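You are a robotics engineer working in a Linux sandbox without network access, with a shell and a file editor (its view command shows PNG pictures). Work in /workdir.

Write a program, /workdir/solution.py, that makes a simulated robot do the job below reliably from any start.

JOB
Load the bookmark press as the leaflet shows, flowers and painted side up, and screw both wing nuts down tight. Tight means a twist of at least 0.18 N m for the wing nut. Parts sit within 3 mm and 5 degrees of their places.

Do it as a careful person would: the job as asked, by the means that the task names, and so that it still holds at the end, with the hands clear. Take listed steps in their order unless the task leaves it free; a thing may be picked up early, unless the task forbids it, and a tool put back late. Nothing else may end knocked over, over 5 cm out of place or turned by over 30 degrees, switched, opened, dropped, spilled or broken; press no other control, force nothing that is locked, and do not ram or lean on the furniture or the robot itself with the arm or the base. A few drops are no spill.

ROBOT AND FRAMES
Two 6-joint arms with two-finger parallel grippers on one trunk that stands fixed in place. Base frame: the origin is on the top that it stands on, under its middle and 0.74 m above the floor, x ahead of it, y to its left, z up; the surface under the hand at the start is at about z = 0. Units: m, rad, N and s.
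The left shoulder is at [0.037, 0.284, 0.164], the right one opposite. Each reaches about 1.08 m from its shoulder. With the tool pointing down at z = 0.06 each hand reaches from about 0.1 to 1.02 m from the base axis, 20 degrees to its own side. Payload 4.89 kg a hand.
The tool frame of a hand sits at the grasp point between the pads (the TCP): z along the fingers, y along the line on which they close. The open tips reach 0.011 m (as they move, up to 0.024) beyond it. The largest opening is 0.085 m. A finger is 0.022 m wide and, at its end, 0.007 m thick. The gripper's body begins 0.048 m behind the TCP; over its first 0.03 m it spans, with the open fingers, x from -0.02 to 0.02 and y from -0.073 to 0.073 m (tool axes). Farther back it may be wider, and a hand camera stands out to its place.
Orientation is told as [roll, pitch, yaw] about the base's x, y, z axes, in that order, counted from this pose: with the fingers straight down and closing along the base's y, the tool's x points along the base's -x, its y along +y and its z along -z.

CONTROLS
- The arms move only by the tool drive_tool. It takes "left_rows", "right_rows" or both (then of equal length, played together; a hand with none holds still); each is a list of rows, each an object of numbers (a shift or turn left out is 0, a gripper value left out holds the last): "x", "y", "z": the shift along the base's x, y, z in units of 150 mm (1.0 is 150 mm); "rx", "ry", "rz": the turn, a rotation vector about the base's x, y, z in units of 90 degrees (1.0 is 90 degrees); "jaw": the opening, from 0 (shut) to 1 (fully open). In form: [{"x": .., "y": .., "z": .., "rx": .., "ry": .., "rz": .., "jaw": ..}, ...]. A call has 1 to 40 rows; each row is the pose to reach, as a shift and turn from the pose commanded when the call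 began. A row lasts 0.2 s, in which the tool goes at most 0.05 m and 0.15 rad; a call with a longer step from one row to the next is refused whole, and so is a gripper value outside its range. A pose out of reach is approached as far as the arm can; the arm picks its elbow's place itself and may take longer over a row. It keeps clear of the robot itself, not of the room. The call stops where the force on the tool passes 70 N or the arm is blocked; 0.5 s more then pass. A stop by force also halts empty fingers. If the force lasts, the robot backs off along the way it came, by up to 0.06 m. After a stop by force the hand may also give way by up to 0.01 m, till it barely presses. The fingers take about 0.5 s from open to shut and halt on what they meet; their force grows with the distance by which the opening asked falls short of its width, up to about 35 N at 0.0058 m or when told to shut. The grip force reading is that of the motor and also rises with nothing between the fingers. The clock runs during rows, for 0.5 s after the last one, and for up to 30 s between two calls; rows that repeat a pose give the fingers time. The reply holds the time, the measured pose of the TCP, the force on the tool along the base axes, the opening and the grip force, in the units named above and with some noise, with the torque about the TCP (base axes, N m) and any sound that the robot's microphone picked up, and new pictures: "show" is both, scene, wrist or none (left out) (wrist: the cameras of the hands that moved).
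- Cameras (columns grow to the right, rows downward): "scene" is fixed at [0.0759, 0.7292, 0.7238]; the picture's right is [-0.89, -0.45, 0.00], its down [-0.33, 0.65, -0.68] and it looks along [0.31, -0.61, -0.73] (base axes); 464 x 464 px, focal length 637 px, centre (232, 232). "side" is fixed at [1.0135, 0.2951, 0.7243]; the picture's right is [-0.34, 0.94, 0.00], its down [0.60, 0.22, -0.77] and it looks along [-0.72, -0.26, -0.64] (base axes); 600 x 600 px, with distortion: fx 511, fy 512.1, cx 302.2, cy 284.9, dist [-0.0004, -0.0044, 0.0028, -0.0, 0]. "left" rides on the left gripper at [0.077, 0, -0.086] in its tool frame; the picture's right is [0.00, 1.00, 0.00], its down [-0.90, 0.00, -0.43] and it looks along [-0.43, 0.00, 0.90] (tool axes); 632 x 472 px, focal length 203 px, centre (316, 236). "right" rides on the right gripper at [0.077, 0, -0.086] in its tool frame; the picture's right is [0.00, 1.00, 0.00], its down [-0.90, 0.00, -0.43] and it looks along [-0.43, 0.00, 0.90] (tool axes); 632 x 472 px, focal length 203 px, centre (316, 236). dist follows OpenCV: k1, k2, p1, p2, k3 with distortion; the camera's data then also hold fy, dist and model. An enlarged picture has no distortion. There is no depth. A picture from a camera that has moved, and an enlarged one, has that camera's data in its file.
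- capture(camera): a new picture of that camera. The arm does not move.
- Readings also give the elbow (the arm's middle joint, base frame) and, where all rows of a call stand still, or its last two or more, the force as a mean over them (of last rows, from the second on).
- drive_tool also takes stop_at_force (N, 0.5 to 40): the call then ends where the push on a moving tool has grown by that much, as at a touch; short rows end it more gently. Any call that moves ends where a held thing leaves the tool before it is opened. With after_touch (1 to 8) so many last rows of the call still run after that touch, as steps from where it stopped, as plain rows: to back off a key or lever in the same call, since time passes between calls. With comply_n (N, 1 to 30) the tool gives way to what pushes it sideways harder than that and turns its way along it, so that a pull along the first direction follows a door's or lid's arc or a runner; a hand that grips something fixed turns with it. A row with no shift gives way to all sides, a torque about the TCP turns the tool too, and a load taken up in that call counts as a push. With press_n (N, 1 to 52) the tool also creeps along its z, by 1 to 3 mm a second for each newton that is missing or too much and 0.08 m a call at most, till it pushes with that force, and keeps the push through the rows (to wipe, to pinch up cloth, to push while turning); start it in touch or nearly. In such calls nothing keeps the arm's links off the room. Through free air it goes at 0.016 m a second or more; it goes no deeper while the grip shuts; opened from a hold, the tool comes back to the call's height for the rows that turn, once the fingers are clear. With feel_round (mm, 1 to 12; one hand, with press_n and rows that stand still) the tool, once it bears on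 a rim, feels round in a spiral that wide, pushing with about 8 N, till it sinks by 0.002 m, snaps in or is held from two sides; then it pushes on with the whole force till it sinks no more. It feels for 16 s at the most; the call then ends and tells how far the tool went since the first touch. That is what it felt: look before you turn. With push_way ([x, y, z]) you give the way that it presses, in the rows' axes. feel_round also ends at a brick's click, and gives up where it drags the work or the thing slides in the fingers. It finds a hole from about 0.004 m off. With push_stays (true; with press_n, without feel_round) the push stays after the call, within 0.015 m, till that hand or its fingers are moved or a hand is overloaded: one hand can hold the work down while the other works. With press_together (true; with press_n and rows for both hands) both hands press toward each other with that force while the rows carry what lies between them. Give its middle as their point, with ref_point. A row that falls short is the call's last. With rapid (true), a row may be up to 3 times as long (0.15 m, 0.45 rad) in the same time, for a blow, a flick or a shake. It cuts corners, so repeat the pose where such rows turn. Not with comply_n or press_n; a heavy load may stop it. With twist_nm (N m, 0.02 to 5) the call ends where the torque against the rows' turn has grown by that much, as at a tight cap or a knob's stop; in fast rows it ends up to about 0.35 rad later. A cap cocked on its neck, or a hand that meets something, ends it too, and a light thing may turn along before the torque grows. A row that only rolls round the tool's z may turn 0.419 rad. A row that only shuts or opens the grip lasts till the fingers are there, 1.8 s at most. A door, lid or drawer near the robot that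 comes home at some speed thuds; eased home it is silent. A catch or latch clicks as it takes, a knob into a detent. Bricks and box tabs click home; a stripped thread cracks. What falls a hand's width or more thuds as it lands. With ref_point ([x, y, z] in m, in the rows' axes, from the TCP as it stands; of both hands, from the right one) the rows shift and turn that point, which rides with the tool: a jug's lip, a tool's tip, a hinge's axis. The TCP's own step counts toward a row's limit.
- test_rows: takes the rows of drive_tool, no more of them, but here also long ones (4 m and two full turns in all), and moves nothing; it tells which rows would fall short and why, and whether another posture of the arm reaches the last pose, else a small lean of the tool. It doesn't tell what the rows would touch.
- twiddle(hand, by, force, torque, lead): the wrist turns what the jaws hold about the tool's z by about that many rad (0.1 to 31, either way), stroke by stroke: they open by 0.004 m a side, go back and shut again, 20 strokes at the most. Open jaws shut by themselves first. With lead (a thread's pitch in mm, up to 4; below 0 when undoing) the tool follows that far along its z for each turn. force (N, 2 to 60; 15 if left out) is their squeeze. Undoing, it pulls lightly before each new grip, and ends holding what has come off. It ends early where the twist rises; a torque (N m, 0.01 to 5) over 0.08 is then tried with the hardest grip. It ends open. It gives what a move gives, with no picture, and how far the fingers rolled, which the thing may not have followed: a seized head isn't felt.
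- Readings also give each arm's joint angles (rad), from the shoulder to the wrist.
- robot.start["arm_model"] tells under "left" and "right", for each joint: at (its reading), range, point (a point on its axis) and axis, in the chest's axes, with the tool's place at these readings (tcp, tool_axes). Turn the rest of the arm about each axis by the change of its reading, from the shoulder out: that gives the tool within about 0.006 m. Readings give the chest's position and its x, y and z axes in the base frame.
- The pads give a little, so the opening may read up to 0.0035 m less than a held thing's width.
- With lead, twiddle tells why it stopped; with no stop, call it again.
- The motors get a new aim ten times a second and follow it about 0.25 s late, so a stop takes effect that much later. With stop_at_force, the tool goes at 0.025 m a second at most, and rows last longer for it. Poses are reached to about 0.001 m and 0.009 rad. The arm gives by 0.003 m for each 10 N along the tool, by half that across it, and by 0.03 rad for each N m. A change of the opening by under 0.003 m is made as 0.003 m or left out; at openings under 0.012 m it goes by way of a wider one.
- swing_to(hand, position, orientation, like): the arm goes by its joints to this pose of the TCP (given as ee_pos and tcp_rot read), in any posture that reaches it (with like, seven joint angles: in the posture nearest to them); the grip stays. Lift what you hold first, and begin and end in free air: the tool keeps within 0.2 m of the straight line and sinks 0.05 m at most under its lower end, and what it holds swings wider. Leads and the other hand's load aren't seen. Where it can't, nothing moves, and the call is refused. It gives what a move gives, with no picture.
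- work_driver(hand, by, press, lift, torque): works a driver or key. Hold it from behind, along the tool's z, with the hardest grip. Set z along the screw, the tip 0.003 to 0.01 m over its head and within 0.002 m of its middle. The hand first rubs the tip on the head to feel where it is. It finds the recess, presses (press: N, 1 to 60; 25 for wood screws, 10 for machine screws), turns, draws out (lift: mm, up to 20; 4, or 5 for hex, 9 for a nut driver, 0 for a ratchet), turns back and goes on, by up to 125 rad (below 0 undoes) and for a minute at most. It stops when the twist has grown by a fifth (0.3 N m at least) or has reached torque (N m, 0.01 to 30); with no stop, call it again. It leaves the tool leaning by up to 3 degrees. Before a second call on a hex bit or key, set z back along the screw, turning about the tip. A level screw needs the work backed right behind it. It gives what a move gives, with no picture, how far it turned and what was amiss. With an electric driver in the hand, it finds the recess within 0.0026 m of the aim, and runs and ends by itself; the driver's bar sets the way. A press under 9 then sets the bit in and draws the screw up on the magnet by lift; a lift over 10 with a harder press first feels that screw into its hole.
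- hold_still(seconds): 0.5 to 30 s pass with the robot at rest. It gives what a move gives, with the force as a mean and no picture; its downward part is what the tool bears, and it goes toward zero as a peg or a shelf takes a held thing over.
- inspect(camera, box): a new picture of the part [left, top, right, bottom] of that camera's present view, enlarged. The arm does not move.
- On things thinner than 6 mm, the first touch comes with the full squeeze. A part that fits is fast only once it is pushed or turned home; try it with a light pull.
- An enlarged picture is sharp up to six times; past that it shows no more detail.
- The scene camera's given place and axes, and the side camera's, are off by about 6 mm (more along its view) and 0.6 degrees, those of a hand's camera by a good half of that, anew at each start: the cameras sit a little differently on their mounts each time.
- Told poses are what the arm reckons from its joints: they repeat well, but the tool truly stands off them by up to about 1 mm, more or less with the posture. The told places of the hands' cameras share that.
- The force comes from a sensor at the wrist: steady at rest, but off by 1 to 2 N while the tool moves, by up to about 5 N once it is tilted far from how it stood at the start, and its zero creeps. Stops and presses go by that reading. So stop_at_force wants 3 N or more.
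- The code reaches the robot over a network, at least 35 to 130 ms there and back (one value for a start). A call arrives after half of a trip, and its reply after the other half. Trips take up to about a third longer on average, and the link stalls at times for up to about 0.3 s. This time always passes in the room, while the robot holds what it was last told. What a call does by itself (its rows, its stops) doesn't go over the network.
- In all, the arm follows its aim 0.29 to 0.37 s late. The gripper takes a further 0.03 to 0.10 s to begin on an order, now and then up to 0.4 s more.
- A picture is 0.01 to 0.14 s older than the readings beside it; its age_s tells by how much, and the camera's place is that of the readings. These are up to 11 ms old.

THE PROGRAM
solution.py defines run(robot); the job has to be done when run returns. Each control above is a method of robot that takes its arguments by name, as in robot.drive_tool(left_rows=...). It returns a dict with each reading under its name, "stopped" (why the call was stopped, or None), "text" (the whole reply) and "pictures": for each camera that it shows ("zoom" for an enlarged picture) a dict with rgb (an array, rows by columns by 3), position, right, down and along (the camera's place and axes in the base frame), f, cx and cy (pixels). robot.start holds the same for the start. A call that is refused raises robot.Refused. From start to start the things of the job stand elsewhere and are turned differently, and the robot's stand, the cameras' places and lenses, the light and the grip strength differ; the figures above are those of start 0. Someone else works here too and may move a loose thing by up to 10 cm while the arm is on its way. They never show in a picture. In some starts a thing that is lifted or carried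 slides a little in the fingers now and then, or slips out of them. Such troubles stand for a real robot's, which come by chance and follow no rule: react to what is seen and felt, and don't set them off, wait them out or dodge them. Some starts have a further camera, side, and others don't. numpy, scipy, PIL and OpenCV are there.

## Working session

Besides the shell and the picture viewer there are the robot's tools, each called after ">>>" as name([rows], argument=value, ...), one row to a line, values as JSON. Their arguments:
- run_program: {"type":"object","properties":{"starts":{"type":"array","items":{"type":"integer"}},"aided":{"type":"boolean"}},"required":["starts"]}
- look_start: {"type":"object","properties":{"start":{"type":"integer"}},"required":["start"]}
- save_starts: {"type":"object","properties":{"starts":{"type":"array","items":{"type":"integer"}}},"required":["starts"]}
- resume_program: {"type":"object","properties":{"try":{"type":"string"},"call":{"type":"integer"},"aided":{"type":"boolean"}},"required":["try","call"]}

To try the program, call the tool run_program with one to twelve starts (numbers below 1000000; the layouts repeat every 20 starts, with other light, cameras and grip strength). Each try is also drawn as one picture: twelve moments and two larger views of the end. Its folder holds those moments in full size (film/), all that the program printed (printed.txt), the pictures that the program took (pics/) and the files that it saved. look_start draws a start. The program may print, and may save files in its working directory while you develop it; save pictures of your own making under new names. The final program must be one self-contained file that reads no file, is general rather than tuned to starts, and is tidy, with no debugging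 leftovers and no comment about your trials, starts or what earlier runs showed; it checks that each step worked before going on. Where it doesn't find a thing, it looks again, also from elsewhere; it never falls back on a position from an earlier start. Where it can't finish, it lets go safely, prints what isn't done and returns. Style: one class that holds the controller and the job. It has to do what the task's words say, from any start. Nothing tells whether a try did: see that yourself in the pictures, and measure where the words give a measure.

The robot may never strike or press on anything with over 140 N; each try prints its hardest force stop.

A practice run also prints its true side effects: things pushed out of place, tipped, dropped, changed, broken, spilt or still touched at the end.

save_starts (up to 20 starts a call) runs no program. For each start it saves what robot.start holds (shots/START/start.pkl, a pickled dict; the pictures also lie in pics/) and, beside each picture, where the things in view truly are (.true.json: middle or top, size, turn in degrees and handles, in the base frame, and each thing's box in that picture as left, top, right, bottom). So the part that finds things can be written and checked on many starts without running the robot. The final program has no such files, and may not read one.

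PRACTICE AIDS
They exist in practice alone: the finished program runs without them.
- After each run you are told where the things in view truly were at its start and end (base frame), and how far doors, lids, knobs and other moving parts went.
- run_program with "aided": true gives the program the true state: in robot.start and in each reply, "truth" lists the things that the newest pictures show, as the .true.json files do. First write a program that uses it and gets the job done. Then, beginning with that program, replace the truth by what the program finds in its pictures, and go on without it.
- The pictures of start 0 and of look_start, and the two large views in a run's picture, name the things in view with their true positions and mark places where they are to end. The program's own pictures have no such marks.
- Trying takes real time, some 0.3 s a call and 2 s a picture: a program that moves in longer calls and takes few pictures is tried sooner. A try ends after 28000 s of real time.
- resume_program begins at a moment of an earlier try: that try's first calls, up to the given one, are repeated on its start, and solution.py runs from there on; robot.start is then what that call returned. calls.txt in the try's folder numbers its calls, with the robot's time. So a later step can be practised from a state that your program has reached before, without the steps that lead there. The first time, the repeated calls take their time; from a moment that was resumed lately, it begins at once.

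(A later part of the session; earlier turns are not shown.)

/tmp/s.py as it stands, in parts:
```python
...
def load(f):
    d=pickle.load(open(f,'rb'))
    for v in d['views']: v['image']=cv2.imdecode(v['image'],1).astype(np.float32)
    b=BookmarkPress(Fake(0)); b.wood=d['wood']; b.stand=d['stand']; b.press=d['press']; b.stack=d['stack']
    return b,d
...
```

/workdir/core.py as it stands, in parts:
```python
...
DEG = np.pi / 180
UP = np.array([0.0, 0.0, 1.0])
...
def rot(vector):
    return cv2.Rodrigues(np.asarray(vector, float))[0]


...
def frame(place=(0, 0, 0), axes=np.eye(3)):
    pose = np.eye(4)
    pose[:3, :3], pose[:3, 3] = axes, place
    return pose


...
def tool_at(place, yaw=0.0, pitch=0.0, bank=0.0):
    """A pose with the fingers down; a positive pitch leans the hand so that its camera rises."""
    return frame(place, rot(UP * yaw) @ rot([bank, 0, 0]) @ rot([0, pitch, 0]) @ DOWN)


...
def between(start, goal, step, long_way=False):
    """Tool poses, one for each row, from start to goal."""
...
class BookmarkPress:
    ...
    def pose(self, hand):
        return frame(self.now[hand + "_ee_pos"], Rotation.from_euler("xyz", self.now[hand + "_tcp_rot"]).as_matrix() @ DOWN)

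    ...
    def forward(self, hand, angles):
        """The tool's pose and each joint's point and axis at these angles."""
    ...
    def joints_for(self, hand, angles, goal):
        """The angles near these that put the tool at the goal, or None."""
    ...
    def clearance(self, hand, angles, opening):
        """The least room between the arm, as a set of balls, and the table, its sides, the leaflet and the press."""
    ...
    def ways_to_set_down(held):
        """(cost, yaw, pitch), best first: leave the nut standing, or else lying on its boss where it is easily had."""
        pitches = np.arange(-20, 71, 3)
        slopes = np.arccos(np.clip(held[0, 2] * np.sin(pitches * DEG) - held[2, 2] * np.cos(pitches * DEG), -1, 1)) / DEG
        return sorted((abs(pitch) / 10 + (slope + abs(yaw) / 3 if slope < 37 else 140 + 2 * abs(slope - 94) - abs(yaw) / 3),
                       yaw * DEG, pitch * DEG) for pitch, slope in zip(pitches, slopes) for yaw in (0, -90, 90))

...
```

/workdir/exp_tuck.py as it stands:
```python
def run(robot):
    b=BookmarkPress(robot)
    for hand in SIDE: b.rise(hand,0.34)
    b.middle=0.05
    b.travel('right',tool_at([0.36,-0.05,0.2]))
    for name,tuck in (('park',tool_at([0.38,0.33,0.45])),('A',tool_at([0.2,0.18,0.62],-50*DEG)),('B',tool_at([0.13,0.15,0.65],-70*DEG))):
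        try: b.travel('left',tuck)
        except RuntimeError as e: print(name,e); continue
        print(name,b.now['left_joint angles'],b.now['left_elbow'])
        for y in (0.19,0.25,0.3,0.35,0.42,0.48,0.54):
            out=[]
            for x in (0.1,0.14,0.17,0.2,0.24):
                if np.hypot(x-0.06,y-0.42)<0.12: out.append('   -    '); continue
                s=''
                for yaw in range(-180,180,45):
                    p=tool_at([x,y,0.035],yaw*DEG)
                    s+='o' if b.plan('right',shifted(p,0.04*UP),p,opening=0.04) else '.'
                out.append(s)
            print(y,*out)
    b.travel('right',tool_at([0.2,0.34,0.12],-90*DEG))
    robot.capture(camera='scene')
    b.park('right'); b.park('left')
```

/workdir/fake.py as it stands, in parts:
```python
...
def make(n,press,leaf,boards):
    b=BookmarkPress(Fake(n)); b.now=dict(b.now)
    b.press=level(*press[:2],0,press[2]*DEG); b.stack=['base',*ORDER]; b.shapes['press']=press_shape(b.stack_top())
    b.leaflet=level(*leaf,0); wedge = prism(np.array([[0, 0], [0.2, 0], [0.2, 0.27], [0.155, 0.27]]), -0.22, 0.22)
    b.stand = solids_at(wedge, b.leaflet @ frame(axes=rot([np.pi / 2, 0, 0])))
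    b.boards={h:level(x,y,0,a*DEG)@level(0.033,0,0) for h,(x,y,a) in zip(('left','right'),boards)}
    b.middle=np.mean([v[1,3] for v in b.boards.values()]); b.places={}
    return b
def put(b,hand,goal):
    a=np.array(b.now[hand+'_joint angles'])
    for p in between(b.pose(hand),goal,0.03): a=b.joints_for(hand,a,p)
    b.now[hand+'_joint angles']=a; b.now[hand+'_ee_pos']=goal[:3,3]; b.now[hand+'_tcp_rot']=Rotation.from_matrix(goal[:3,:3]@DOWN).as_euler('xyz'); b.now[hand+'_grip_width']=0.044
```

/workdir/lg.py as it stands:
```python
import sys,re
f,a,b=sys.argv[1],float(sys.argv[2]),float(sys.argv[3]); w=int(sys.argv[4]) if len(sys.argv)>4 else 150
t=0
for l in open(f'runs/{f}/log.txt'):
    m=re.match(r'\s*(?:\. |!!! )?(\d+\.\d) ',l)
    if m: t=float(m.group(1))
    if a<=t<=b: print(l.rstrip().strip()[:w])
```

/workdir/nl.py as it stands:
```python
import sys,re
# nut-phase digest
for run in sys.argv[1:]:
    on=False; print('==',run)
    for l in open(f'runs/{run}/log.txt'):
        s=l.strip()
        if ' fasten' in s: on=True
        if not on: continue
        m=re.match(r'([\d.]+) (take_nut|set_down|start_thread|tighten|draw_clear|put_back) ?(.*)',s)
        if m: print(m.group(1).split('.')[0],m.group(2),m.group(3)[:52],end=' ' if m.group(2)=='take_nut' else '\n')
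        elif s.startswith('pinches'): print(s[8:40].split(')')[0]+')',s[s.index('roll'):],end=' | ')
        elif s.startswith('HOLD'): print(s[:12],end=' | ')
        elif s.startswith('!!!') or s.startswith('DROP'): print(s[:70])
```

>>> run_program(starts=[1,4,7,9,11,12], aided=true)

```text
start 1: the program ran to its end; ended at 1216 s after 915 calls; force stops 0; side effects: none; picture: runs/040_start1/film.png
truly, at the start (base frame, m): bookmark press base middle [0.302, 0.061, 0.031], turned -112.0 degrees; corrugated card middle [0.313, 0.275, 0.021], turned 0.0 degrees; pansy blotter middle [0.334, -0.338, 0.022], turned 4.0 degrees; corrugated card middle [0.329, -0.254, 0.021], turned 4.0 degrees; daisy blotter middle [0.314, 0.443, 0.022], turned 0.0 degrees; corrugated card middle [0.314, 0.359, 0.021], turned 0.0 degrees; painted press board middle [0.324, -0.17, 0.025], turned 4.0 degrees; wing nut middle [0.102, 0.225, 0.007], turned -131.0 degrees; wing nut middle [0.37, -0.081, 0.007], turned 98.0 degrees; bookmark press leaflet middle [0.563, 0.036, 0.133], turned -88.0 degrees; pencil sharpener crank middle [0.887, -0.21, 0.119], turned to -0.0 degrees (shut 0.0, open 360.0); brush washer plug middle [0.774, 0.2, 0.06], turned 90.0 degrees; card rest board middle [0.281, 0.359, 0.01], turned -90.0 degrees; paint tube middle [0.89, -0.07, 0.064], turned 80.0 degrees; brush washer cord middle [0.813, 0.195, 0.009]; bud vase middle [0.8, 0.0, 0.067], turned 0.0 degrees
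truly, at the end (base frame, m): bookmark press base middle [0.306, 0.06, 0.031], turned -117.0 degrees; corrugated card middle [0.307, 0.06, 0.04], turned 63.0 degrees; pansy blotter middle [0.306, 0.061, 0.026], turned 63.0 degrees; corrugated card middle [0.306, 0.06, 0.022], turned 63.0 degrees; daisy blotter middle [0.306, 0.059, 0.035], turned 64.0 degrees; corrugated card middle [0.307, 0.06, 0.031], turned 63.0 degrees; painted press board middle [0.306, 0.06, 0.048], turned 64.0 degrees; wing nut middle [0.341, 0.13, 0.063], turned -50.0 degrees; wing nut middle [0.271, -0.01, 0.063], turned -51.0 degrees
truly, parts that move: pencil sharpener crank turns from 0 (shut) to 360 (open) degrees: -0 at the start, -0 to -0 on the way, -0 at the end
The press is loaded and both wing nuts are tight.
790 see_held_nut: the wing nut is not seen in the ; 896 set_down: the left hand does not hold its part

start 4: the program ran to its end; ended at 1325 s after 949 calls; force stops 0; side effects: none; picture: runs/040_start4/film.png
truly, at the start (base frame, m): bookmark press base middle [0.368, 0.092, 0.031], turned -54.0 degrees; corrugated card middle [0.388, 0.251, 0.021], turned 0.0 degrees; pansy blotter middle [0.373, -0.318, 0.022], turned -3.0 degrees; corrugated card middle [0.378, -0.234, 0.021], turned -3.0 degrees; daisy blotter middle [0.388, 0.419, 0.022], turned 0.0 degrees; corrugated card middle [0.388, 0.335, 0.021], turned 0.0 degrees; painted press board middle [0.384, -0.15, 0.025], turned -3.0 degrees; wing nut middle [0.171, 0.224, 0.007], turned 10.0 degrees; wing nut middle [0.163, -0.176, 0.007], turned -170.0 degrees; bookmark press leaflet middle [0.607, 0.05, 0.133], turned -90.0 degrees; pencil sharpener crank middle [0.937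, -0.21, 0.119], turned to -0.0 degrees (shut 0.0, open 360.0); brush washer plug middle [0.824, 0.2, 0.06], turned 90.0 degrees; card rest board middle [0.355, 0.335, 0.01], turned -90.0 degrees; blotter rest board middle [0.346, -0.232, 0.01], turned -93.0 degrees
truly, at the end (base frame, m): bookmark press base middle [0.369, 0.092, 0.031], turned -54.0 degrees; corrugated card middle [0.37, 0.092, 0.04], turned -54.0 degrees; pansy blotter middle [0.37, 0.091, 0.026], turned -54.0 degrees; corrugated card middle [0.369, 0.092, 0.022], turned -54.0 degrees; daisy blotter middle [0.37, 0.091, 0.035], turned -54.0 degrees; corrugated card middle [0.37, 0.091, 0.031], turned -54.0 degrees; painted press board middle [0.371, 0.092, 0.048], turned -54.0 degrees; wing nut middle [0.323, 0.155, 0.063], turned 139.0 degrees; wing nut middle [0.415, 0.029, 0.063], turned -41.0 degrees; card rest board middle [0.355, 0.335, 0.01], turned -90.0 degrees
truly, parts that move: pencil sharpener crank turns from 0 (shut) to 360 (open) degrees: -0 at the start, -0 to -0 on the way, -0 at the end
The press is loaded and both wing nuts are tight.
512 set_down: row 11 (left hand): SLIP; the comman; 758 screw_down: the fingers do not hold the wings; 1014 start_thread: row 9 (left hand): SLIP; the co

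start 7: the program ran to its end; ended at 1021 s after 736 calls; force stops 0; side effects: none; picture: runs/040_start7/film.png
truly, at the start (base frame, m): bookmark press base middle [0.32, -0.042, 0.031], turned 108.0 degrees; corrugated card middle [0.375, 0.163, 0.021], turned -2.0 degrees; pansy blotter middle [0.366, -0.421, 0.022], turned -1.0 degrees; corrugated card middle [0.367, -0.337, 0.021], turned -1.0 degrees; daisy blotter middle [0.381, 0.331, 0.022], turned -2.0 degrees; corrugated card middle [0.378, 0.247, 0.021], turned -2.0 degrees; painted press board middle [0.369, -0.253, 0.025], turned -1.0 degrees; wing nut middle [0.24, 0.141, 0.015], turned 166.0 degrees; wing nut middle [0.315, -0.179, 0.007], turned -7.0 degrees; bookmark press leaflet middle [0.607, -0.07, 0.133], turned -89.0 degrees; brush washer plug middle [0.824, 0.1, 0.06], turned 90.0 degrees; brush washer cord middle [0.863, 0.095, 0.009]; bud vase middle [0.85, -0.1, 0.067], turned 0.0 degrees; brush washer bowl middle [0.96, 0.102, 0.083], turned 90.0 degrees; brush washer scrub mat middle [0.96, 0.1, 0.057], turned to -0.0 degrees (shut 0.0, open 360.0); brush washer middle [0.979, 0.1, 0.026], turned 90.0 degrees
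truly, at the end (base frame, m): bookmark press base middle [0.32, -0.042, 0.031], turned 107.0 degrees; corrugated card middle [0.32, -0.042, 0.04], turned -74.0 degrees; pansy blotter middle [0.321, -0.042, 0.026], turned -73.0 degrees; corrugated card middle [0.32, -0.042, 0.022], turned -73.0 degrees; daisy blotter middle [0.32, -0.042, 0.035], turned -73.0 degrees; corrugated card middle [0.32, -0.042, 0.031], turned -73.0 degrees; painted press board middle [0.32, -0.042, 0.048], turned -73.0 degrees; wing nut middle [0.298, 0.033, 0.063], turned -46.0 degrees; wing nut middle [0.343, -0.117, 0.063], turned -47.0 degrees; blotter rest board middle [0.334, -0.336, 0.01], turned -91.0 degrees
truly, parts that move: brush washer scrub mat turns from 0 (shut) to 360 (open) degrees: -0 at the start, -0 to -0 on the way, -0 at the end; mailer right inner wall turns from 90 (shut) to 0 (open) degrees: 0 at the start, 0 to 0 on the way, 0 at the end
The press is loaded and both wing nuts are tight.

start 9: the program ran to its end; ended at 1737 s after 1285 calls; force stops 0; side effects: none; picture: runs/040_start9/film.png
truly, at the start (base frame, m): bookmark press base middle [0.27, -0.071, 0.031], turned -2.0 degrees; corrugated card middle [0.33, 0.154, 0.021], turned 2.0 degrees; pansy blotter middle [0.338, -0.419, 0.022], turned 0.0 degrees; corrugated card middle [0.338, -0.335, 0.021], turned 0.0 degrees; daisy blotter middle [0.325, 0.322, 0.022], turned 2.0 degrees; corrugated card middle [0.327, 0.238, 0.021], turned 2.0 degrees; painted press board middle [0.338, -0.251, 0.025], turned 0.0 degrees; wing nut middle [0.115, 0.159, 0.007], turned 87.0 degrees; wing nut middle [0.386, -0.481, 0.007], turned -144.0 degrees; bookmark press leaflet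 middle [0.557, -0.05, 0.133], turned -90.0 degrees; blotter rest board middle [0.305, -0.335, 0.01], turned -90.0 degrees
truly, at the end (base frame, m): bookmark press base middle [0.27, -0.068, 0.031], turned -3.0 degrees; corrugated card middle [0.271, -0.068, 0.04], turned -3.0 degrees; pansy blotter middle [0.271, -0.069, 0.026], turned -3.0 degrees; corrugated card middle [0.271, -0.068, 0.022], turned -3.0 degrees; daisy blotter middle [0.271, -0.069, 0.035], turned -3.0 degrees; corrugated card middle [0.271, -0.069, 0.031], turned 177.0 degrees; painted press board middle [0.271, -0.068, 0.048], turned -3.0 degrees; wing nut middle [0.193, -0.064, 0.063], turned -51.0 degrees; wing nut middle [0.348, -0.072, 0.063], turned 126.0 degrees
The press is loaded and both wing nuts are tight.
160 slip_on: row 13 (right hand): SLIP; the comman; 203 take_sheet: the fingers found no room beside t; 288 slip_on: row 13 (left hand): SLIP; the command; 328 slip_on: row 21 (left hand): SLIP; the command; 618 set_down: row 34 (left hand): SLIP; the comman; 798 screw_down: the fingers do not hold the wings; 833 see_nut_on_bolt

start 11: the program ran to its end; ended at 986 s after 749 calls; force stops 0; side effects: none; picture: runs/040_start11/film.png
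truly, at the start (base frame, m): bookmark press base middle [0.329, -0.005, 0.031], turned -142.0 degrees; corrugated card middle [0.328, 0.192, 0.021], turned -2.0 degrees; pansy blotter middle [0.376, -0.353, 0.022], turned 11.0 degrees; corrugated card middle [0.36, -0.27, 0.021], turned 11.0 degrees; daisy blotter middle [0.335, 0.36, 0.022], turned -2.0 degrees; corrugated card middle [0.332, 0.276, 0.021], turned -2.0 degrees; painted press board middle [0.345, -0.188, 0.025], turned 11.0 degrees; wing nut middle [0.461, 0.115, 0.007], turned -151.0 degrees; wing nut middle [0.231, -0.36, 0.016], turned 126.0 degrees; bookmark press leaflet middle [0.607, 0.0, 0.133], turned -90.0 degrees; blotter rest board middle [0.328, -0.276, 0.01], turned -79.0 degrees; card rest board middle [0.299, 0.278, 0.01], turned -92.0 degrees
truly, at the end (base frame, m): bookmark press base middle [0.329, -0.002, 0.031], turned -144.0 degrees; corrugated card middle [0.329, -0.003, 0.04], turned 36.0 degrees; pansy blotter middle [0.329, -0.002, 0.026], turned 36.0 degrees; corrugated card middle [0.329, -0.002, 0.022], turned 36.0 degrees; daisy blotter middle [0.329, -0.002, 0.035], turned 36.0 degrees; corrugated card middle [0.329, -0.002, 0.031], turned 37.0 degrees; painted press board middle [0.329, -0.001, 0.048], turned 36.0 degrees; wing nut middle [0.392, 0.044, 0.063], turned -49.0 degrees; wing nut middle [0.266, -0.048, 0.063], turned -46.0 degrees
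The press is loaded and both wing nuts are tight.

start 12: the program ran to its end; ended at 1075 s after 780 calls; force stops 0; side effects: none; picture: runs/040_start12/film.png
truly, at the start (base frame, m): bookmark press base middle [0.363, 0.03, 0.031], turned -86.0 degrees; corrugated card middle [0.347, 0.245, 0.021], turned 12.0 degrees; pansy blotter middle [0.388, -0.319, 0.022], turned 0.0 degrees; corrugated card middle [0.388, -0.235, 0.021], turned 0.0 degrees; daisy blotter middle [0.312, 0.409, 0.022], turned 12.0 degrees; corrugated card middle [0.329, 0.327, 0.021], turned 12.0 degrees; painted press board middle [0.388, -0.151, 0.025], turned 0.0 degrees; wing nut middle [0.256, 0.118, 0.007], turned 113.0 degrees; wing nut middle [0.194, -0.157, 0.007], turned 83.0 degrees; bookmark press leaflet middle [0.609, 0.078, 0.133], turned -89.0 degrees; pencil sharpener crank middle [0.937, -0.21, 0.119], turned to -0.0 degrees (shut 0.0, open 360.0); blotter rest board middle [0.355, -0.235, 0.01], turned -90.0 degrees; bud vase middle [0.85, 0.0, 0.067], turned 0.0 degrees; brush washer bowl middle [0.96, 0.202, 0.083], turned 90.0 degrees; brush washer scrub mat middle [0.96, 0.2, 0.057], turned to -0.0 degrees (shut 0.0, open 360.0); paint tube middle [0.94, -0.01, 0.064], turned 90.0 degrees
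truly, at the end (base frame, m): bookmark press base middle [0.363, 0.03, 0.031], turned -86.0 degrees; corrugated card middle [0.363, 0.03, 0.04], turned -86.0 degrees; pansy blotter middle [0.363, 0.03, 0.026], turned -86.0 degrees; corrugated card middle [0.363, 0.03, 0.022], turned -86.0 degrees; daisy blotter middle [0.362, 0.029, 0.035], turned -86.0 degrees; corrugated card middle [0.362, 0.03, 0.031], turned -86.0 degrees; painted press board middle [0.362, 0.029, 0.048], turned -86.0 degrees; wing nut middle [0.357, 0.108, 0.063], turned -49.0 degrees; wing nut middle [0.368, -0.048, 0.063], turned -43.0 degrees
truly, parts that move: pencil sharpener crank turns from 0 (shut) to 360 (open) degrees: -0 at the start, -0 to -0 on the way, -0 at the end; brush washer scrub mat turns from 0 (shut) to 360 (open) degrees: -0 at the start, -0 to -0 on the way, -0 at the end
The press is loaded and both wing nuts are tight.
```

```bash
cd /workdir; for s in 1 9 11; do echo == $s; awk '/^ *[0-9]+\.[0-9] /{t=$1; if ($2=="lay"||$2=="tighten"||$2=="start_thread"||$2=="screw_down"||$2=="take_nut") step=$2} /TRUTH bookmark press/{print t, step, $5,$6,$7,$8}' runs/040_start$s/log.txt | head -14; done; python3 lg.py 040_start4 660 775 190 | grep -v "best_nut\|see_board\|examine\|TRUTH [cpd]" | cut -c1-165 | head -30; python3 nl.py 040_start9 | head -30
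```

```text
== 1
2.9  (0.302, 0.061, 0.031) -112.0
99.6 lay (0.302, 0.062, 0.031) -112.0
508.6 tighten (0.304, 0.06, 0.031) -114.0
668.4 screw_down (0.305, 0.06, 0.031) -116.0
1161.3 screw_down (0.306, 0.06, 0.031) -117.0
== 9
2.5  (0.27, -0.071, 0.031) -2.0
802.0 tighten (0.27, -0.07, 0.031) -2.0
1089.4 screw_down (0.271, -0.069, 0.031) -3.0
1516.4 tighten (0.271, -0.069, 0.031) -2.0
1691.0 screw_down (0.27, -0.069, 0.031) -3.0
1723.9 screw_down (0.27, -0.068, 0.031) -3.0
== 11
2.4  (0.329, -0.005, 0.031) -142.0
146.6 lay (0.329, -0.004, 0.031) -142.0
642.0 screw_down (0.329, -0.003, 0.031) -142.0
938.7 screw_down (0.33, -0.004, 0.031) -143.0
972.3 screw_down (0.329, -0.002, 0.031) -144.0
662.7 screw_down right [414.6 28.9 66.8 h5.1 t0.7] 1.658 False
. 675.5 {'stop_at_force': 3}  [0.4144, 0.029, 0.0936] 0.092 F [0.0, -0.3, -0.2] Mz 0.0 w 0.0424 []
. 679.6 {'twist_nm': 0.09}  [0.4145, 0.0286, 0.0928] -1.636 F [0.3, -0.2, 0.4] Mz 0.0 w 0.0032 []
. 688.8 {'twist_nm': 0.09}  [0.4145, 0.0287, 0.0923] -1.632 F [0.2, -0.3, -0.5] Mz 0.01 w 0.0032 []
. 697.6 {'twist_nm': 0.09}  [0.4144, 0.0289, 0.0918] -1.636 F [0.2, 0.0, 0.1] Mz 0.03 w 0.0032 []
. 705.9 {'twist_nm': 0.09}  [0.4143, 0.0285, 0.0906] -1.628 F [0.7, -0.3, 0.2] Mz 0.03 w 0.0032 []
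. 714.9 {'twist_nm': 0.09}  [0.4144, 0.0285, 0.0903] -1.627 F [0.3, 0.1, -0.7] Mz 0.01 w 0.0032 []
. 722.7 {'twist_nm': 0.09}  [0.4144, 0.0285, 0.0899] -1.635 F [0.0, 0.1, -0.5] Mz 0.03 w 0.0032 []
. 728.8 {'press_n': 25}  [0.4149, 0.0289, 0.0903] 1.508 F [-3.1, -2.6, 14.4] Mz 0.01 w 0.0032 []
. 735.9 {'press_n': 25, 'twist_nm': 0.11}  [0.415, 0.0283, 0.0883] -1.628 F [-6.6, -4.8, 24.2] Mz 0.04 w 0.0032 []
. 743.4 {'press_n': 25}  [0.4148, 0.0287, 0.0893] 1.513 F [-4.7, -4.6, 18.9] Mz -0.01 w 0.0032 []
. 750.9 {'press_n': 25, 'twist_nm': 0.11}  [0.4146, 0.0284, 0.0877] -1.63 F [-4.9, -3.5, 23.6] Mz 0.04 w 0.0032 []
!!! 757.5 screw_down the fingers do not hold the wings
761.0 fasten
761.0 tighten 1
761.0 see_nut_on_bolt 1
TRUTH wing nut (0.415, 0.029, 0.065) -93.0 0
-> see_nut_on_bolt  [414.5 28.5 64.1 h86.8 t0.6]
-> stroke_start  1.658
769.0 screw_down right [414.5 28.5 64.1 h86.8 t0.6] 1.658 False
== 040_start9
586 take_nut [114.5 159.3 6.8 h87.1 t90.0] 36 [(16, 110) roll -1 | HOLD 0.032 3 | 610 set_down left [-1.8 0.1 19.8 h-90.1 t110.1]
!!! 618.2 set_down stopped in row 34 (left hand): the held thing left 
682 take_nut [386.0 -480.8 6.8 h-143.7 t90.5] 17 [(24, 109) roll -1 | HOLD 0.032 3 | 700 set_down right [0.6 -0.3 19.0 h-90.5 t111.0]
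722 take_nut [328.7 -417.6 18.0 h90.9 t0.7] 36 [(-96, 179) roll 0 | HOLD 0.032 3 | 740 start_thread right [0.2 -0.3 22.6 h90.2 t178.4]
759 tighten 1
!!! 798.3 screw_down the fingers do not hold the wings
802 tighten 1
!!! 833.4 see_nut_on_bolt the wing nut is not seen on its bolt
891 take_nut [413.5 -78.6 9.0 h94.8 t0.8] 27 [(-96, 179) roll 0 | HOLD 0.032 3 | 910 start_thread right [-0.5 -0.3 22.6 h90.0 t179.3]
928 tighten 1
1146 take_nut [365.2 443.5 6.9 h-160.8 t89.2] 20 [(36, 91) roll 19 | HOLD 0.0316  | 1166 set_down left [-6.5 -0.0 16.8 h-89.6 t90.2]
!!! 1168.5 set_down stopped in row 5 (left hand): the arm was blocked;
1168 put_back left
1188 take_nut [365.7 444.2 6.9 h-161.7 t89.2] 20 [(35, 91) roll 18 | HOLD 0.0312  | 1209 set_down left [-7.0 -0.3 16.6 h-88.9 t92.7]
!!! 1212.0 set_down stopped in row 5 (left hand): the arm was blocked;
1212 put_back left
1232 take_nut [366.5 443.4 6.9 h-165.2 t89.4] 20 [(36, 91) roll 18 | HOLD 0.0064  | !!! 1252.5 take_nut stopped in row 4 (left hand): the held thing left 
1318 take_nut [374.6 391.7 9.2 h97.7 t178.8] 0 [] roll -1) roll -1 | HOLD 0.0128  | 1342 set_down left [2.9 0.2 13.9 h111.8 t1.5]
1365 take_nut [303.5 325.6 14.4 h159.5 t117.9] 8 [(133, 62) roll 0 | HOLD 0.0324  | 1386 set_down left [-9.4 0.3 19.5 h-89.7 t52.0]
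1405 take_nut [315.3 326.7 14.5 h-179.9 t117.6] 16 [(81, 82) roll -1 | HOLD 0.0324  | 1427 set_down left [1.2 0.0 20.4 h-90.0 t81.9]
1450 take_nut [320.1 318.1 18.0 h88.0 t0.6] 36 [(-96, 179) roll 0 | HOLD 0.032 3 | 1469 start_thread left [-0.3 0.1 22.1 h90.0 t179.6]
1516 tighten -1
1698 tighten 1
```

```bash
cd /workdir && python3 lg.py 040_start9 740 835 190 | grep -v "best_nut\|see_board\|examine\|TRUTH [cpd]" | cut -c1-165 | head -40; echo; python3 lg.py 040_start9 1146 1256 190 | grep -v "best_nut\|see_board\|examine\|TRUTH [cpd]" | cut -c1-185 | head -30; echo; python3 lg.py 040_start1 485 510 190 | grep -v "best_nut\|see_board\|examine\|TRUTH [cpd]" | cut -c1-165 | head -20;  python3 lg.py 040_start1 625 670 190 | grep -v "best_nut\|see_board\|examine\|TRUTH [cpd]" | cut -c1-165 | head -20
```

```text
740.5 start_thread right [0.2 -0.3 22.6 h90.2 t178.4]
-> stroke_start  1.658
-> see_held_nut  [-0.3 0.0 22.8 h90.6 t179.0] [0.41, 0.41, 0.39, 0.38]
-> see_bolt  [ 0.3476 -0.0735  0.063 ] [0.64, 0.52, 0.33]
. 751.8 {'stop_at_force': 3} row 10 (right hand): F by as mu [0.3474, -0.0738, 0.093] 1.658 F [0.8, -0.1, 1.6] Mz 0.02 w 0.0316 []
. 755.7 {'press_n': 3, 'twist_nm': 0.12, 'ref_point': [-9.800288095701326e-05, 0.00031967889891104727, -0.022807859822640594]}  [0.3471, -0.0734, 0.0929] -1.485 F [0
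759.3 tighten 1
759.3 see_nut_on_bolt 1
TRUTH wing nut (0.352, -0.073, 0.071) -175.0 10
-> see_press  True [0.65, 0.65, 0.65, 0.64] [269.4 -70.4 0.0 h-2.2 t0.0]
-> see_nut_on_bolt  [351.3 -73.4 70.4 h4.1 t9.7]
-> stroke_start  1.658
774.6 screw_down right [351.3 -73.4 70.4 h4.1 t9.7] 1.658 False
. 788.1 {'stop_at_force': 3}  [0.3512, -0.0732, 0.097] 0.065 F [0.0, -1.1, 1.0] Mz 0.02 w 0.0424 []
. 791.9 {'twist_nm': 0.09}  [0.3517, -0.0735, 0.098] -1.639 F [0.7, -4.3, 5.6] Mz 0.01 w 0.0032 []
!!! 798.3 screw_down the fingers do not hold the wings
802.0 fasten
802.0 tighten 1
802.0 see_nut_on_bolt 1
TRUTH bookmark press base (0.27, -0.07, 0.031) -2.0 0
TRUTH wing nut (0.414, -0.078, 0.009) 95.0 0
-> see_press  True [0.63, 0.63, 0.63, 0.62] [269.3 -70.3 0.0 h-2.2 t0.0]
-> see_press  True [0.64, 0.64, 0.64, 0.63] [269.2 -70.1 0.0 h-2.2 t0.0]
-> see_bolt  [ 0.3469 -0.0734  0.063 ] [0.58, 0.58, 0.53]
!!! 833.4 see_nut_on_bolt the wing nut is not seen on its bolt

1146.4 take_nut [365.2 443.5 6.9 h-160.8 t89.2]
pinches 20 [(36, 91), (54, 101), (68, 91), (68, 91)] roll 19
. 1162.2 {'stop_at_force': 3} row 12 (left hand): F by as muc [0.3638, 0.4494, 0.0222] -1.237 F [-1.1, 0.1, 1.6] Mz 0.01 w 0.0404 []
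HOLD 0.0316 35.9 4.5
-> see_held_nut  [-6.5 -0.0 16.8 h-89.6 t90.2] [0.67, 0.65, 0.44, 0.4]
-> take_nut  (left [-6.5 -0.0 16.8 h-89.6 t90.2])
1166.7 set_down left [-6.5 -0.0 16.8 h-89.6 t90.2]
. 1168.5 {} row 5 (left hand): the arm was blocked [0.3593, 0.4348, 0.1204] -1.115 F [0.5, 0.4, 0.6] Mz 0.0 w 0.0316 ['the left forearm leant on something, up to 41 N', 'hardest press o
!!! 1168.5 set_down stopped in row 5 (left hand): the arm was blocked; the commanded pose is now the measured one
1168.5 put_back left
. 1170.5 {}  [0.364, 0.45, 0.0567] -1.236 F [-0.8, 0.1, 1.1] Mz 0.03 w 0.0316 ['the left forearm leant on something, up to 9 N', 'hardest press of base, trunk or arm so far: 35 N']
. 1176.6 {'stop_at_force': 3} row 26 (left hand): F by as muc [0.3641, 0.4501, 0.0238] -1.234 F [-0.5, -0.2, 1.4] Mz 0.01 w 0.0316 ['hardest press of base, trunk or arm so far: 35 N']
. 1177.9 {}  [0.3641, 0.4501, 0.0237] -1.236 F [-0.4, -0.4, 0.9] Mz 0.01 w 0.0456 ['hardest press of base, trunk or arm so far: 35 N']
. 1179.4 {}  [0.364, 0.45, 0.1199] -1.234 F [-0.2, 1.0, -0.2] Mz 0.01 w 0.0456 ['hardest press of base, trunk or arm so far: 35 N']
. 1180.5 {}  [0.3791, -0.33, 0.4503] -0.004 F [0.5, -0.5, 0.8] Mz 0.0 w 0.0848 ['hardest press of base, trunk or arm so far: 35 N']
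1180.5 fasten
1180.5 find_nut
. 1182.1 {}  [0.3642, 0.45, 0.1198] -1.234 F [-0.2, 0.6, -0.1] Mz 0.0 w 0.0852 ['hardest press of base, trunk or arm so far: 35 N']
. 1183.8 {}  [0.3658, 0.4002, 0.1705] -0.96 F [0.0, 0.7, 0.2] Mz -0.01 w 0.0852 ['hardest press of base, trunk or arm so far: 35 N']
TRUTH wing nut (0.366, 0.444, 0.007) -162.0 90
. 1188.9 {}  [0.3657, 0.4, 0.1695] 0.958 F [-0.1, 0.1, 0.8] Mz 0.0 w 0.0852 ['hardest press of base, trunk or arm so far: 35 N']
-> find_nut  [365.7 444.2 6.9 h-161.7 t89.2]
1188.9 take_nut [365.7 444.2 6.9 h-161.7 t89.2]
pinches 20 [(35, 91), (52, 101), (67, 91), (67, 91)] roll 18
. 1192.5 {}  [0.3657, 0.4, 0.1695] 0.958 F [0.0, 0.1, 0.4] Mz 0.0 w 0.04 ['hardest press of base, trunk or arm so far: 35 N']
. 1197.2 {}  [0.3635, 0.4498, 0.0622] -1.253 F [0.1, 0.2, 1.9] Mz 0.02 w 0.04 ['hardest press of base, trunk or arm so far: 35 N']
. 1198.5 {}  [0.364, 0.4499, 0.0383] -1.253 F [-0.6, 0.1, 1.8] Mz 0.0 w 0.04 ['hardest press of base, trunk or arm so far: 35 N']
. 1199.6 {}  [0.3637, 0.4497, 0.0382] -1.246 F [-0.4, 0.3, 1.4] Mz 0.0 w 0.04 ['hardest press of base, trunk or arm so far: 35 N']
. 1200.7 {}  [0.3637, 0.4497, 0.0382] -1.254 F [-0.3, 0.0, 1.6] Mz 0.01 w 0.04 ['hardest press of base, trunk or arm so far: 35 N']
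. 1201.8 {}  [0.3638, 0.4497, 0.0382] -1.254 F [-0.1, -0.1, 1.5] Mz 0.01 w 0.04 ['hardest press of base, trunk or arm so far: 35 N']

. 486.2 {'stop_at_force': 3}  [0.3245, -0.3373, 0.0403] -0.016 F [0.0, -0.4, -0.3] Mz 0.01 w 0.0404 []
HOLD 0.032 39.4 4.1
-> see_held_nut  [0.2 0.0 22.3 h88.9 t179.0] [0.64, 0.64, 0.35, 0.3]
-> take_nut  (right [0.2 0.0 22.3 h88.9 t179.0])
490.3 start_thread right [0.2 0.0 22.3 h88.9 t179.0]
-> stroke_start  1.658
-> see_held_nut  [0.4 0.0 22.2 h89.0 t179.2] [0.6, 0.6, 0.41, 0.33]
-> see_bolt  [ 0.2714 -0.0108  0.063 ] [0.56, 0.55, 0.41]
. 501.0 {'stop_at_force': 3} row 10 (right hand): F by as mu [0.2712, -0.0105, 0.0915] 1.661 F [-0.7, -0.4, 0.3] Mz 0.04 w 0.032 []
. 504.9 {'press_n': 3, 'twist_nm': 0.12, 'ref_point': [-4.6234393837588455e-05, -0.0005000563032946402, -0.02223995868734678]}  [0.2715, -0.011, 0.0906] -1.482 F [-1
508.6 tighten -1
508.6 see_nut_on_bolt -1
TRUTH bookmark press base (0.304, 0.06, 0.031) -114.0 0
TRUTH wing nut (0.272, -0.011, 0.068) -174.0 0
-> see_nut_on_bolt  [271.3 -11.0 66.9 h6.1 t0.2]
-> stroke_start  1.658
. 631.2 {'press_n': 25, 'twist_nm': 0.11}  [0.2704, -0.0105, 0.0865] -1.637 F [-5.8, -5.7, 26.7] Mz 0.03 w 0.0032 []
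. 638.5 {'press_n': 25}  [0.2705, -0.0106, 0.0871] 1.508 F [-3.7, -4.1, 16.1] Mz 0.01 w 0.0032 []
. 645.5 {'press_n': 25, 'twist_nm': 0.11}  [0.2706, -0.0106, 0.0864] -1.636 F [-5.8, -6.1, 23.7] Mz 0.04 w 0.0032 []
. 652.5 {'press_n': 25}  [0.2705, -0.0106, 0.0863] 1.507 F [-3.4, -4.4, 18.5] Mz 0.02 w 0.0032 []
. 657.9 {'press_n': 25, 'twist_nm': 0.11} row 19 (right hand): the torque grew by the amount asked [0.2708, -0.0106, 0.0858] -0.293 F [0.9, -0.1, 0.8] Mz -0.08 w 0.0
. 658.8 {'press_n': 25}  [0.2708, -0.0106, 0.0858] -0.352 F [-3.0, -4.1, 16.6] Mz 0.13 w 0.0032 []
. 659.6 {'press_n': 25}  [0.2708, -0.0105, 0.0858] -0.419 F [-3.5, -5.3, 21.0] Mz 0.16 w 0.0032 []
. 660.5 {'press_n': 25}  [0.2708, -0.0105, 0.0858] -0.486 F [-4.5, -5.8, 24.7] Mz 0.2 w 0.0032 []
. 661.3 {'press_n': 25}  [0.2708, -0.0105, 0.0858] -0.557 F [-4.3, -6.0, 24.6] Mz 0.23 w 0.0032 []
. 662.1 {'press_n': 25}  [0.2708, -0.0105, 0.0858] -0.625 F [-4.3, -6.0, 24.6] Mz 0.26 w 0.0032 []
. 663.0 {'press_n': 25}  [0.2708, -0.0104, 0.0858] -0.698 F [-4.7, -5.7, 24.2] Mz 0.28 w 0.0036 []
. 663.8 {'press_n': 25}  [0.2709, -0.0104, 0.0857] -0.763 F [-4.4, -5.9, 24.4] Mz 0.29 w 0.0036 []
. 664.6 {'press_n': 25}  [0.2709, -0.0104, 0.0857] -0.831 F [-4.5, -5.8, 24.4] Mz 0.36 w 0.0036 []
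668.4 see_nut_on_bolt -1
TRUTH bookmark press base (0.305, 0.06, 0.031) -116.0 0
TRUTH wing nut (0.272, -0.01, 0.063) -47.0 0
-> see_nut_on_bolt  [270.8 -10.4 61.5 h132.8 t0.1]
```

```bash
cd /workdir && grep -l "leant\|hardest press of" runs/0[34]*/log.txt | head; grep -h "leant" runs/040_start9/log.txt | cut -c1-330 | head -4; ls runs/040_start9 | grep -v jpg | head; ls runs/040_start9/film | head -20; grep -n "116[5-9]\.\|1170\." runs/040_start9/calls.txt | cut -c1-200 | head; python3 - <<'E'
import pickle
s=pickle.load(open('shots/9/start.pkl','rb'))
a=s['arm_model']['left']
for k in ('at','range','point','axis'): print(k,a[k])
E
sed -n 782,828p core.py
```

```text
runs/040_start9/log.txt
     . 1168.5 {} row 5 (left hand): the arm was blocked [0.3593, 0.4348, 0.1204] -1.115 F [0.5, 0.4, 0.6] Mz 0.0 w 0.0316 ['the left forearm leant on something, up to 41 N', 'hardest press of base, trunk or arm so far: 35 N']
   . 1170.5 {}  [0.364, 0.45, 0.0567] -1.236 F [-0.8, 0.1, 1.1] Mz 0.03 w 0.0316 ['the left forearm leant on something, up to 9 N', 'hardest press of base, trunk or arm so far: 35 N']
     . 1212.0 {} row 5 (left hand): the arm was blocked [0.3538, 0.4283, 0.1201] -1.143 F [-0.4, 0.1, 0.5] Mz 0.0 w 0.0312 ['the left forearm leant on something, up to 53 N', 'hardest press of base, trunk or arm so far: 52 N']
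calls.txt
film
film.png
log.txt
pics
printed.txt
solution.py
spot00.pkl
spot01.pkl
tests.txt
00_0s.png
01_58s.png
02_111s.png
03_190s.png
04_268s.png
05_418s.png
06_579s.png
07_839s.png
08_980s.png
09_1209s.png
10_1415s.png
11_1737s.png
884:884 1165.2 s drive_tool
885:885 1166.7 s drive_tool
886:886 1166.8 s capture
887:887 1166.8 s inspect
888:888 1167.0 s test_rows
889:889 1168.5 s drive_tool
890:890 1168.5 s test_rows
891:891 1170.5 s drive_tool
at [0.74124, 0.16546, 0.0, 1.41546, 1.58127, 1.57167, 0.74142]
range [[-2.96706, 2.96706], [-1.65806, 1.95477], [0.0, 0.0], [0.03491, 2.86234], [-1.15192, 4.76475], [-2.96706, 2.96706], [-3.05433, 3.05433]]
point [[0.06, 0.42, 0.0], [-0.0332, 0.3182, 0.0], [-0.0332, 0.3182, 0.0], [0.1069, 0.3676, 0.4192], [0.3961, 0.1029, 0.4153], [0.3103, 0.0092, 0.4153], [0.3841, -0.0583, 0.3153]]
axis [[0.0, 0.0, -1.0], [0.6752, 0.7376, 0.0], [0.0, 0.0, 0.0], [0.6752, 0.7376, 0.0], [-0.6752, -0.7376, 0.0], [0.7376, -0.6752, 0.0003], [-0.0008, -0.0004, 1.0]]

    def find_leaflet(self, views):
        """The foot of the leaflet: a long strip of paper with bare wood before and beside it."""
        cell, paper, count = 0.004, 0, 1e-3
        for view in views:
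            image, valid, points = top_view(view, np.array([0.5, 0, 0]), 0.45, cell)
            tints = chroma(image) - self.wood[view["hand"]]
            paper, count = paper + valid * (tints @ TINT["leaflet"] > 0.5 * norm(TINT["leaflet"]) ** 2), count + valid
        pattern = np.zeros((125, 12), np.float32)
        pattern[10:115, :6], pattern[:, 6:], pattern[10:115, 6:] = -1, -1, 1
        match = cv2.filter2D((paper / count - 0.5).astype(np.float32), -1, pattern, borderType=cv2.BORDER_CONSTANT)
        match[np.abs(points[..., 0] - 0.5) > 0.13] = 0
        if match.max() < 0.25 * pattern.size:
            raise RuntimeError("the leaflet was not found")
        x, y, _ = points.reshape(-1, 3)[match.argmax()]
        self.leaflet = level(x - cell, y, 0)
        wedge = prism(np.array([[0, 0], [0.2, 0], [0.2, 0.27], [0.155, 0.27]]), -0.22, 0.22)
        self.stand = solids_at(wedge, self.leaflet @ frame(axes=rot([np.pi / 2, 0, 0])))
        for view in views:
            view["solids"] = view["solids"] + self.stand

    def take_stock(self):
        """Look the table over: the leaflet, the sheets, the cameras' mounts and the press."""
        surveys = {hand: self.survey(hand, OVERVIEW + CLOSE_VIEWS) for hand in SIDE}
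        overviews = [view for views in surveys.values() for view in views[:len(OVERVIEW)]]
        self.wood, self.places = {}, {kind: [] for kind in ORDER}
        for hand, views in surveys.items():
            table = grid(np.arange(0.14, 0.46, 0.01), SIDE[hand] * np.arange(-0.1, 0.45, 0.01))
            self.wood[hand] = np.median(np.vstack([self.tints(view, table) for view in views[:len(OVERVIEW)]]), 0)
        if self.leaflet is None:
            self.find_leaflet(overviews)
        for hand, views in surveys.items():
            sheets = []
            for view, kind in itertools.product(views[:2] + views[-2:-1], sorted(set(ORDER))):
                middle = 0.34, 0.3 * SIDE[hand], RAIL_TOP + THICKNESS[kind]
                for pose, support in self.any_way_round([view], kind, middle, 0.24, STEADY):
                    if support > 0.57 and self.may_lie(pose) and all(gap(pose, old)[0] > 0.05 for _, old in sheets):
                        sheets.append((kind, pose))
            sheets = self.calibrate(hand, views, sheets)
            guesses = [pose @ level(0, y, -pose[2, 3]) for _, pose in sheets for y in (-0.084, 0, 0.084)]
            self.boards[hand] = max((fit(views, self.shapes["rest board"], guess, FLAT) for guess in guesses),
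                                    key=lambda result: result[1])[0]
            for kind, pose in sheets:
                self.places[kind].append(pose)
        self.middle = np.mean([board[1, 3] for board in self.boards.values()])
        if not self.see_press(overviews[::len(OVERVIEW)]):
            raise RuntimeError("the press was not found")
```

View /workdir/runs/040_start9/film.png

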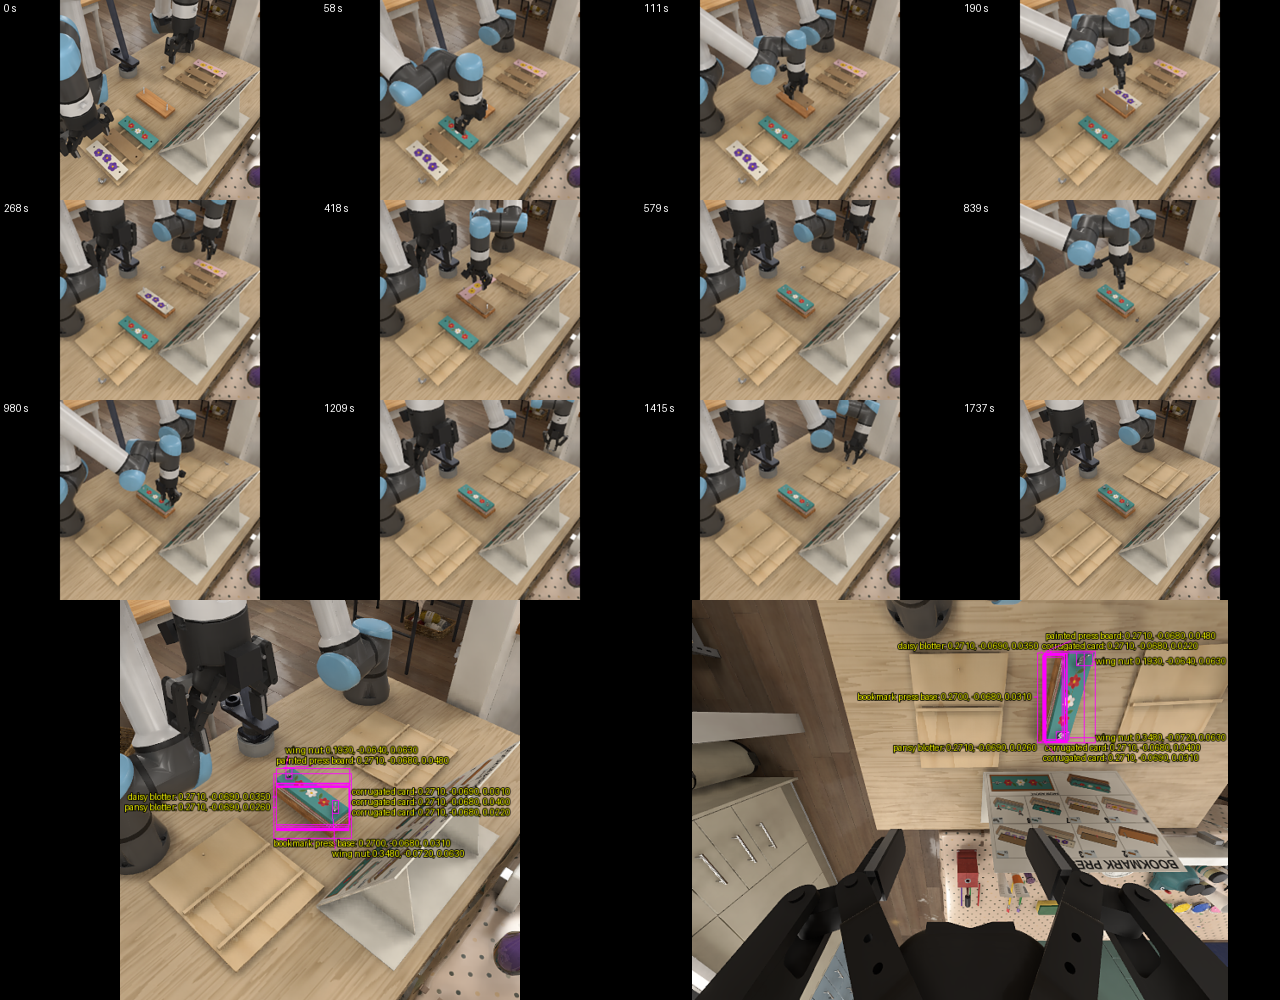

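```bash
cd /workdir && cat fake.py | head -40; grep -n "mount" runs/040_start9/log.txt | cut -c1-250; python3 lg.py 040_start9 1205 1216 220 | head -8; cat runs/040_start9/tests.txt | tail -3 | cut -c1-300; head -c 600 shots/9/pics/*scene.json; ls shots/9/pics
```

```text
import pickle, numpy as np
from core import *
class Fake:
    class Refused(Exception): pass
    def __init__(s,n): s.start=pickle.load(open(f'shots/{n}/start.pkl','rb'))
    def test_rows(s,**k): return {'text':''}
def make(n,press,leaf,boards):
    b=BookmarkPress(Fake(n)); b.now=dict(b.now)
    b.press=level(*press[:2],0,press[2]*DEG); b.stack=['base',*ORDER]; b.shapes['press']=press_shape(b.stack_top())
    b.leaflet=level(*leaf,0); wedge = prism(np.array([[0, 0], [0.2, 0], [0.2, 0.27], [0.155, 0.27]]), -0.22, 0.22)
    b.stand = solids_at(wedge, b.leaflet @ frame(axes=rot([np.pi / 2, 0, 0])))
    b.boards={h:level(x,y,0,a*DEG)@level(0.033,0,0) for h,(x,y,a) in zip(('left','right'),boards)}
    b.middle=np.mean([v[1,3] for v in b.boards.values()]); b.places={}
    return b
def put(b,hand,goal):
    a=np.array(b.now[hand+'_joint angles'])
    for p in between(b.pose(hand),goal,0.03): a=b.joints_for(hand,a,p)
    b.now[hand+'_joint angles']=a; b.now[hand+'_ee_pos']=goal[:3,3]; b.now[hand+'_tcp_rot']=Rotation.from_matrix(goal[:3,:3]@DOWN).as_euler('xyz'); b.now[hand+'_grip_width']=0.044
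423:       . 1077.2 {'press_n': 25, 'twist_nm': 0.11} row 19 (right hand): the torque grew by the amount asked [0.3475, -0.0724, 0.086] -0.281 F [1.0, -1.3, 0.8] Mz -0.11 w 0.0032 []
809:       . 1682.0 {'press_n': 25, 'twist_nm': 0.11} row 21 (right hand): the torque grew by the amount asked [0.1924, -0.0657, 0.0875] -0.489 F [-0.1, -0.5, 2.4] Mz -0.11 w 0.0032 ['hardest press of base, trunk or arm so far: 52 N']
878:mount {'left': [73.3, 1.3, -87.9], 'right': [75.8, -3.4, -85.5]} boards ['[293.6 237.0 -0.0 h2.0 t0.0]', '[304.7 -334.5 -0.0 h-0.1 t0.0]'] leaflet [454.0 -50.0 0.0 h0.0 t0.0] cpu 116.66565814100001
. 1208.0 {}  [0.3647, 0.4499, 0.0235] -1.246 F [-0.6, -1.0, 5.3] Mz 0.03 w 0.0312 ['hardest press of base, trunk or arm so far: 35 N']
. 1209.5 {}  [0.3648, 0.45, 0.1188] -1.246 F [0.0, -0.3, -0.2] Mz 0.01 w 0.0312 ['hardest press of base, trunk or arm so far: 35 N']
HOLD 0.0312 36.8 4.8
-> best_nut  ([366.7 443.2 102.2 h-162.5 t87.4] 0.599) [0.6, 0.55, 0.46, 0.45]
-> see_held_nut  [-7.0 -0.3 16.6 h-88.9 t92.7] [0.6, 0.55, 0.46, 0.45]
-> take_nut  (left [-7.0 -0.3 16.6 h-88.9 t92.7])
1209.5 set_down left [-7.0 -0.3 16.6 h-88.9 t92.7]
. 1212.0 {} row 5 (left hand): the arm was blocked [0.3538, 0.4283, 0.1201] -1.143 F [-0.4, 0.1, 0.5] Mz 0.0 w 0.0312 ['the left forearm leant on something, up to 53 N', 'hardest press of base, trunk or arm so far: 52 N'
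{"position": [0.7496, -0.5789, 0.7808], "right": [0.7356, 0.6774, 0.0], "down": [0.4961, -0.5388, -0.6808], "along": [-0.4612, 0.5008, -0.7324], "f": 502.3, "cx": 232.0, "cy": 232.0, "age_s": 0.088}000_left.json
000_left.png
000_left.true.json
000_right.json
000_right.png
000_right.true.json
000_scene.json
000_scene.png
000_scene.true.json
000_side.json
000_side.png
000_side.true.json
```

```bash
cd /workdir && cat > /tmp/t2.py <<'E'
from fake import *
np.set_printoptions(precision=3,suppress=True,linewidth=150)
b=make(9,(0.27,-0.07,-2),(0.454,-0.05),((0.2936,0.237,2),(0.3047,-0.3345,0)))
print(b.middle)
put(b,'left',tool_at([0.364,0.45,0.12],-1.246,0,0))
held=frame([-0.007,0,0.0166],rot(UP*-89*DEG)@rot([90.2*DEG,0,0]))
for sg in(1,-1):
  held=frame([-0.007,0,0.0166],rot(UP*-89*DEG)@rot([sg*90.2*DEG,0,0]))
  print([(round(c),round(y/DEG),round(p/DEG)) for c,y,p in b.ways_to_set_down(held)[:4]])
for pitch in (0,10,20,30):
  for yaw in (-1.246,-1.115):
    g=tool_at([0.359,0.435,0.12],yaw,pitch*DEG)
    a=np.array(b.now['left_joint angles'])
    for p in between(b.pose('left'),g,0.03): a=b.joints_for('left',a,p)
    t,P,A=b.forward('left',a); print(pitch,yaw,'elbow',P[3],'w1',P[4],'w2',P[5],'clear',round(b.clearance('left',a,0.03),3))
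E
PYTHONPATH=. python3 /tmp/t2.py; ls runs/040_start9/pics | wc -l; ls runs/040_start9/pics | tail -3; python3 lg.py 040_start9 1166 1171 400 | head; sed -n 880,892p runs/040_start9/calls.txt | cut -c1-200
```

```text
686
995_left.png
996_zoom.json
996_zoom.png
1166.7 set_down left [-6.5 -0.0 16.8 h-89.6 t90.2]
. 1168.5 {} row 5 (left hand): the arm was blocked [0.3593, 0.4348, 0.1204] -1.115 F [0.5, 0.4, 0.6] Mz 0.0 w 0.0316 ['the left forearm leant on something, up to 41 N', 'hardest press of base, trunk or arm so far: 35 N']
!!! 1168.5 set_down stopped in row 5 (left hand): the arm was blocked; the commanded pose is now the measured one
1168.5 put_back left
. 1170.5 {}  [0.364, 0.45, 0.0567] -1.236 F [-0.8, 0.1, 1.1] Mz 0.03 w 0.0316 ['the left forearm leant on something, up to 9 N', 'hardest press of base, trunk or arm so far: 35 N']
880 1157.1 s drive_tool
881 1158.2 s drive_tool
882 1159.3 s drive_tool
883 1162.2 s drive_tool
884 1165.2 s drive_tool
885 1166.7 s drive_tool
886 1166.8 s capture
887 1166.8 s inspect
888 1167.0 s test_rows
889 1168.5 s drive_tool
890 1168.5 s test_rows
891 1170.5 s drive_tool
892 1176.6 s drive_toolTraceback (most recent call last):
  File "/tmp/t2.py", line 1, in <module>
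    from fake import *
  File "/workdir/fake.py", line 2, in <module>
    from core import *
  File "/workdir/core.py", line 10, in <module>
    import cv2
ModuleNotFoundError: No module named 'cv2'
```

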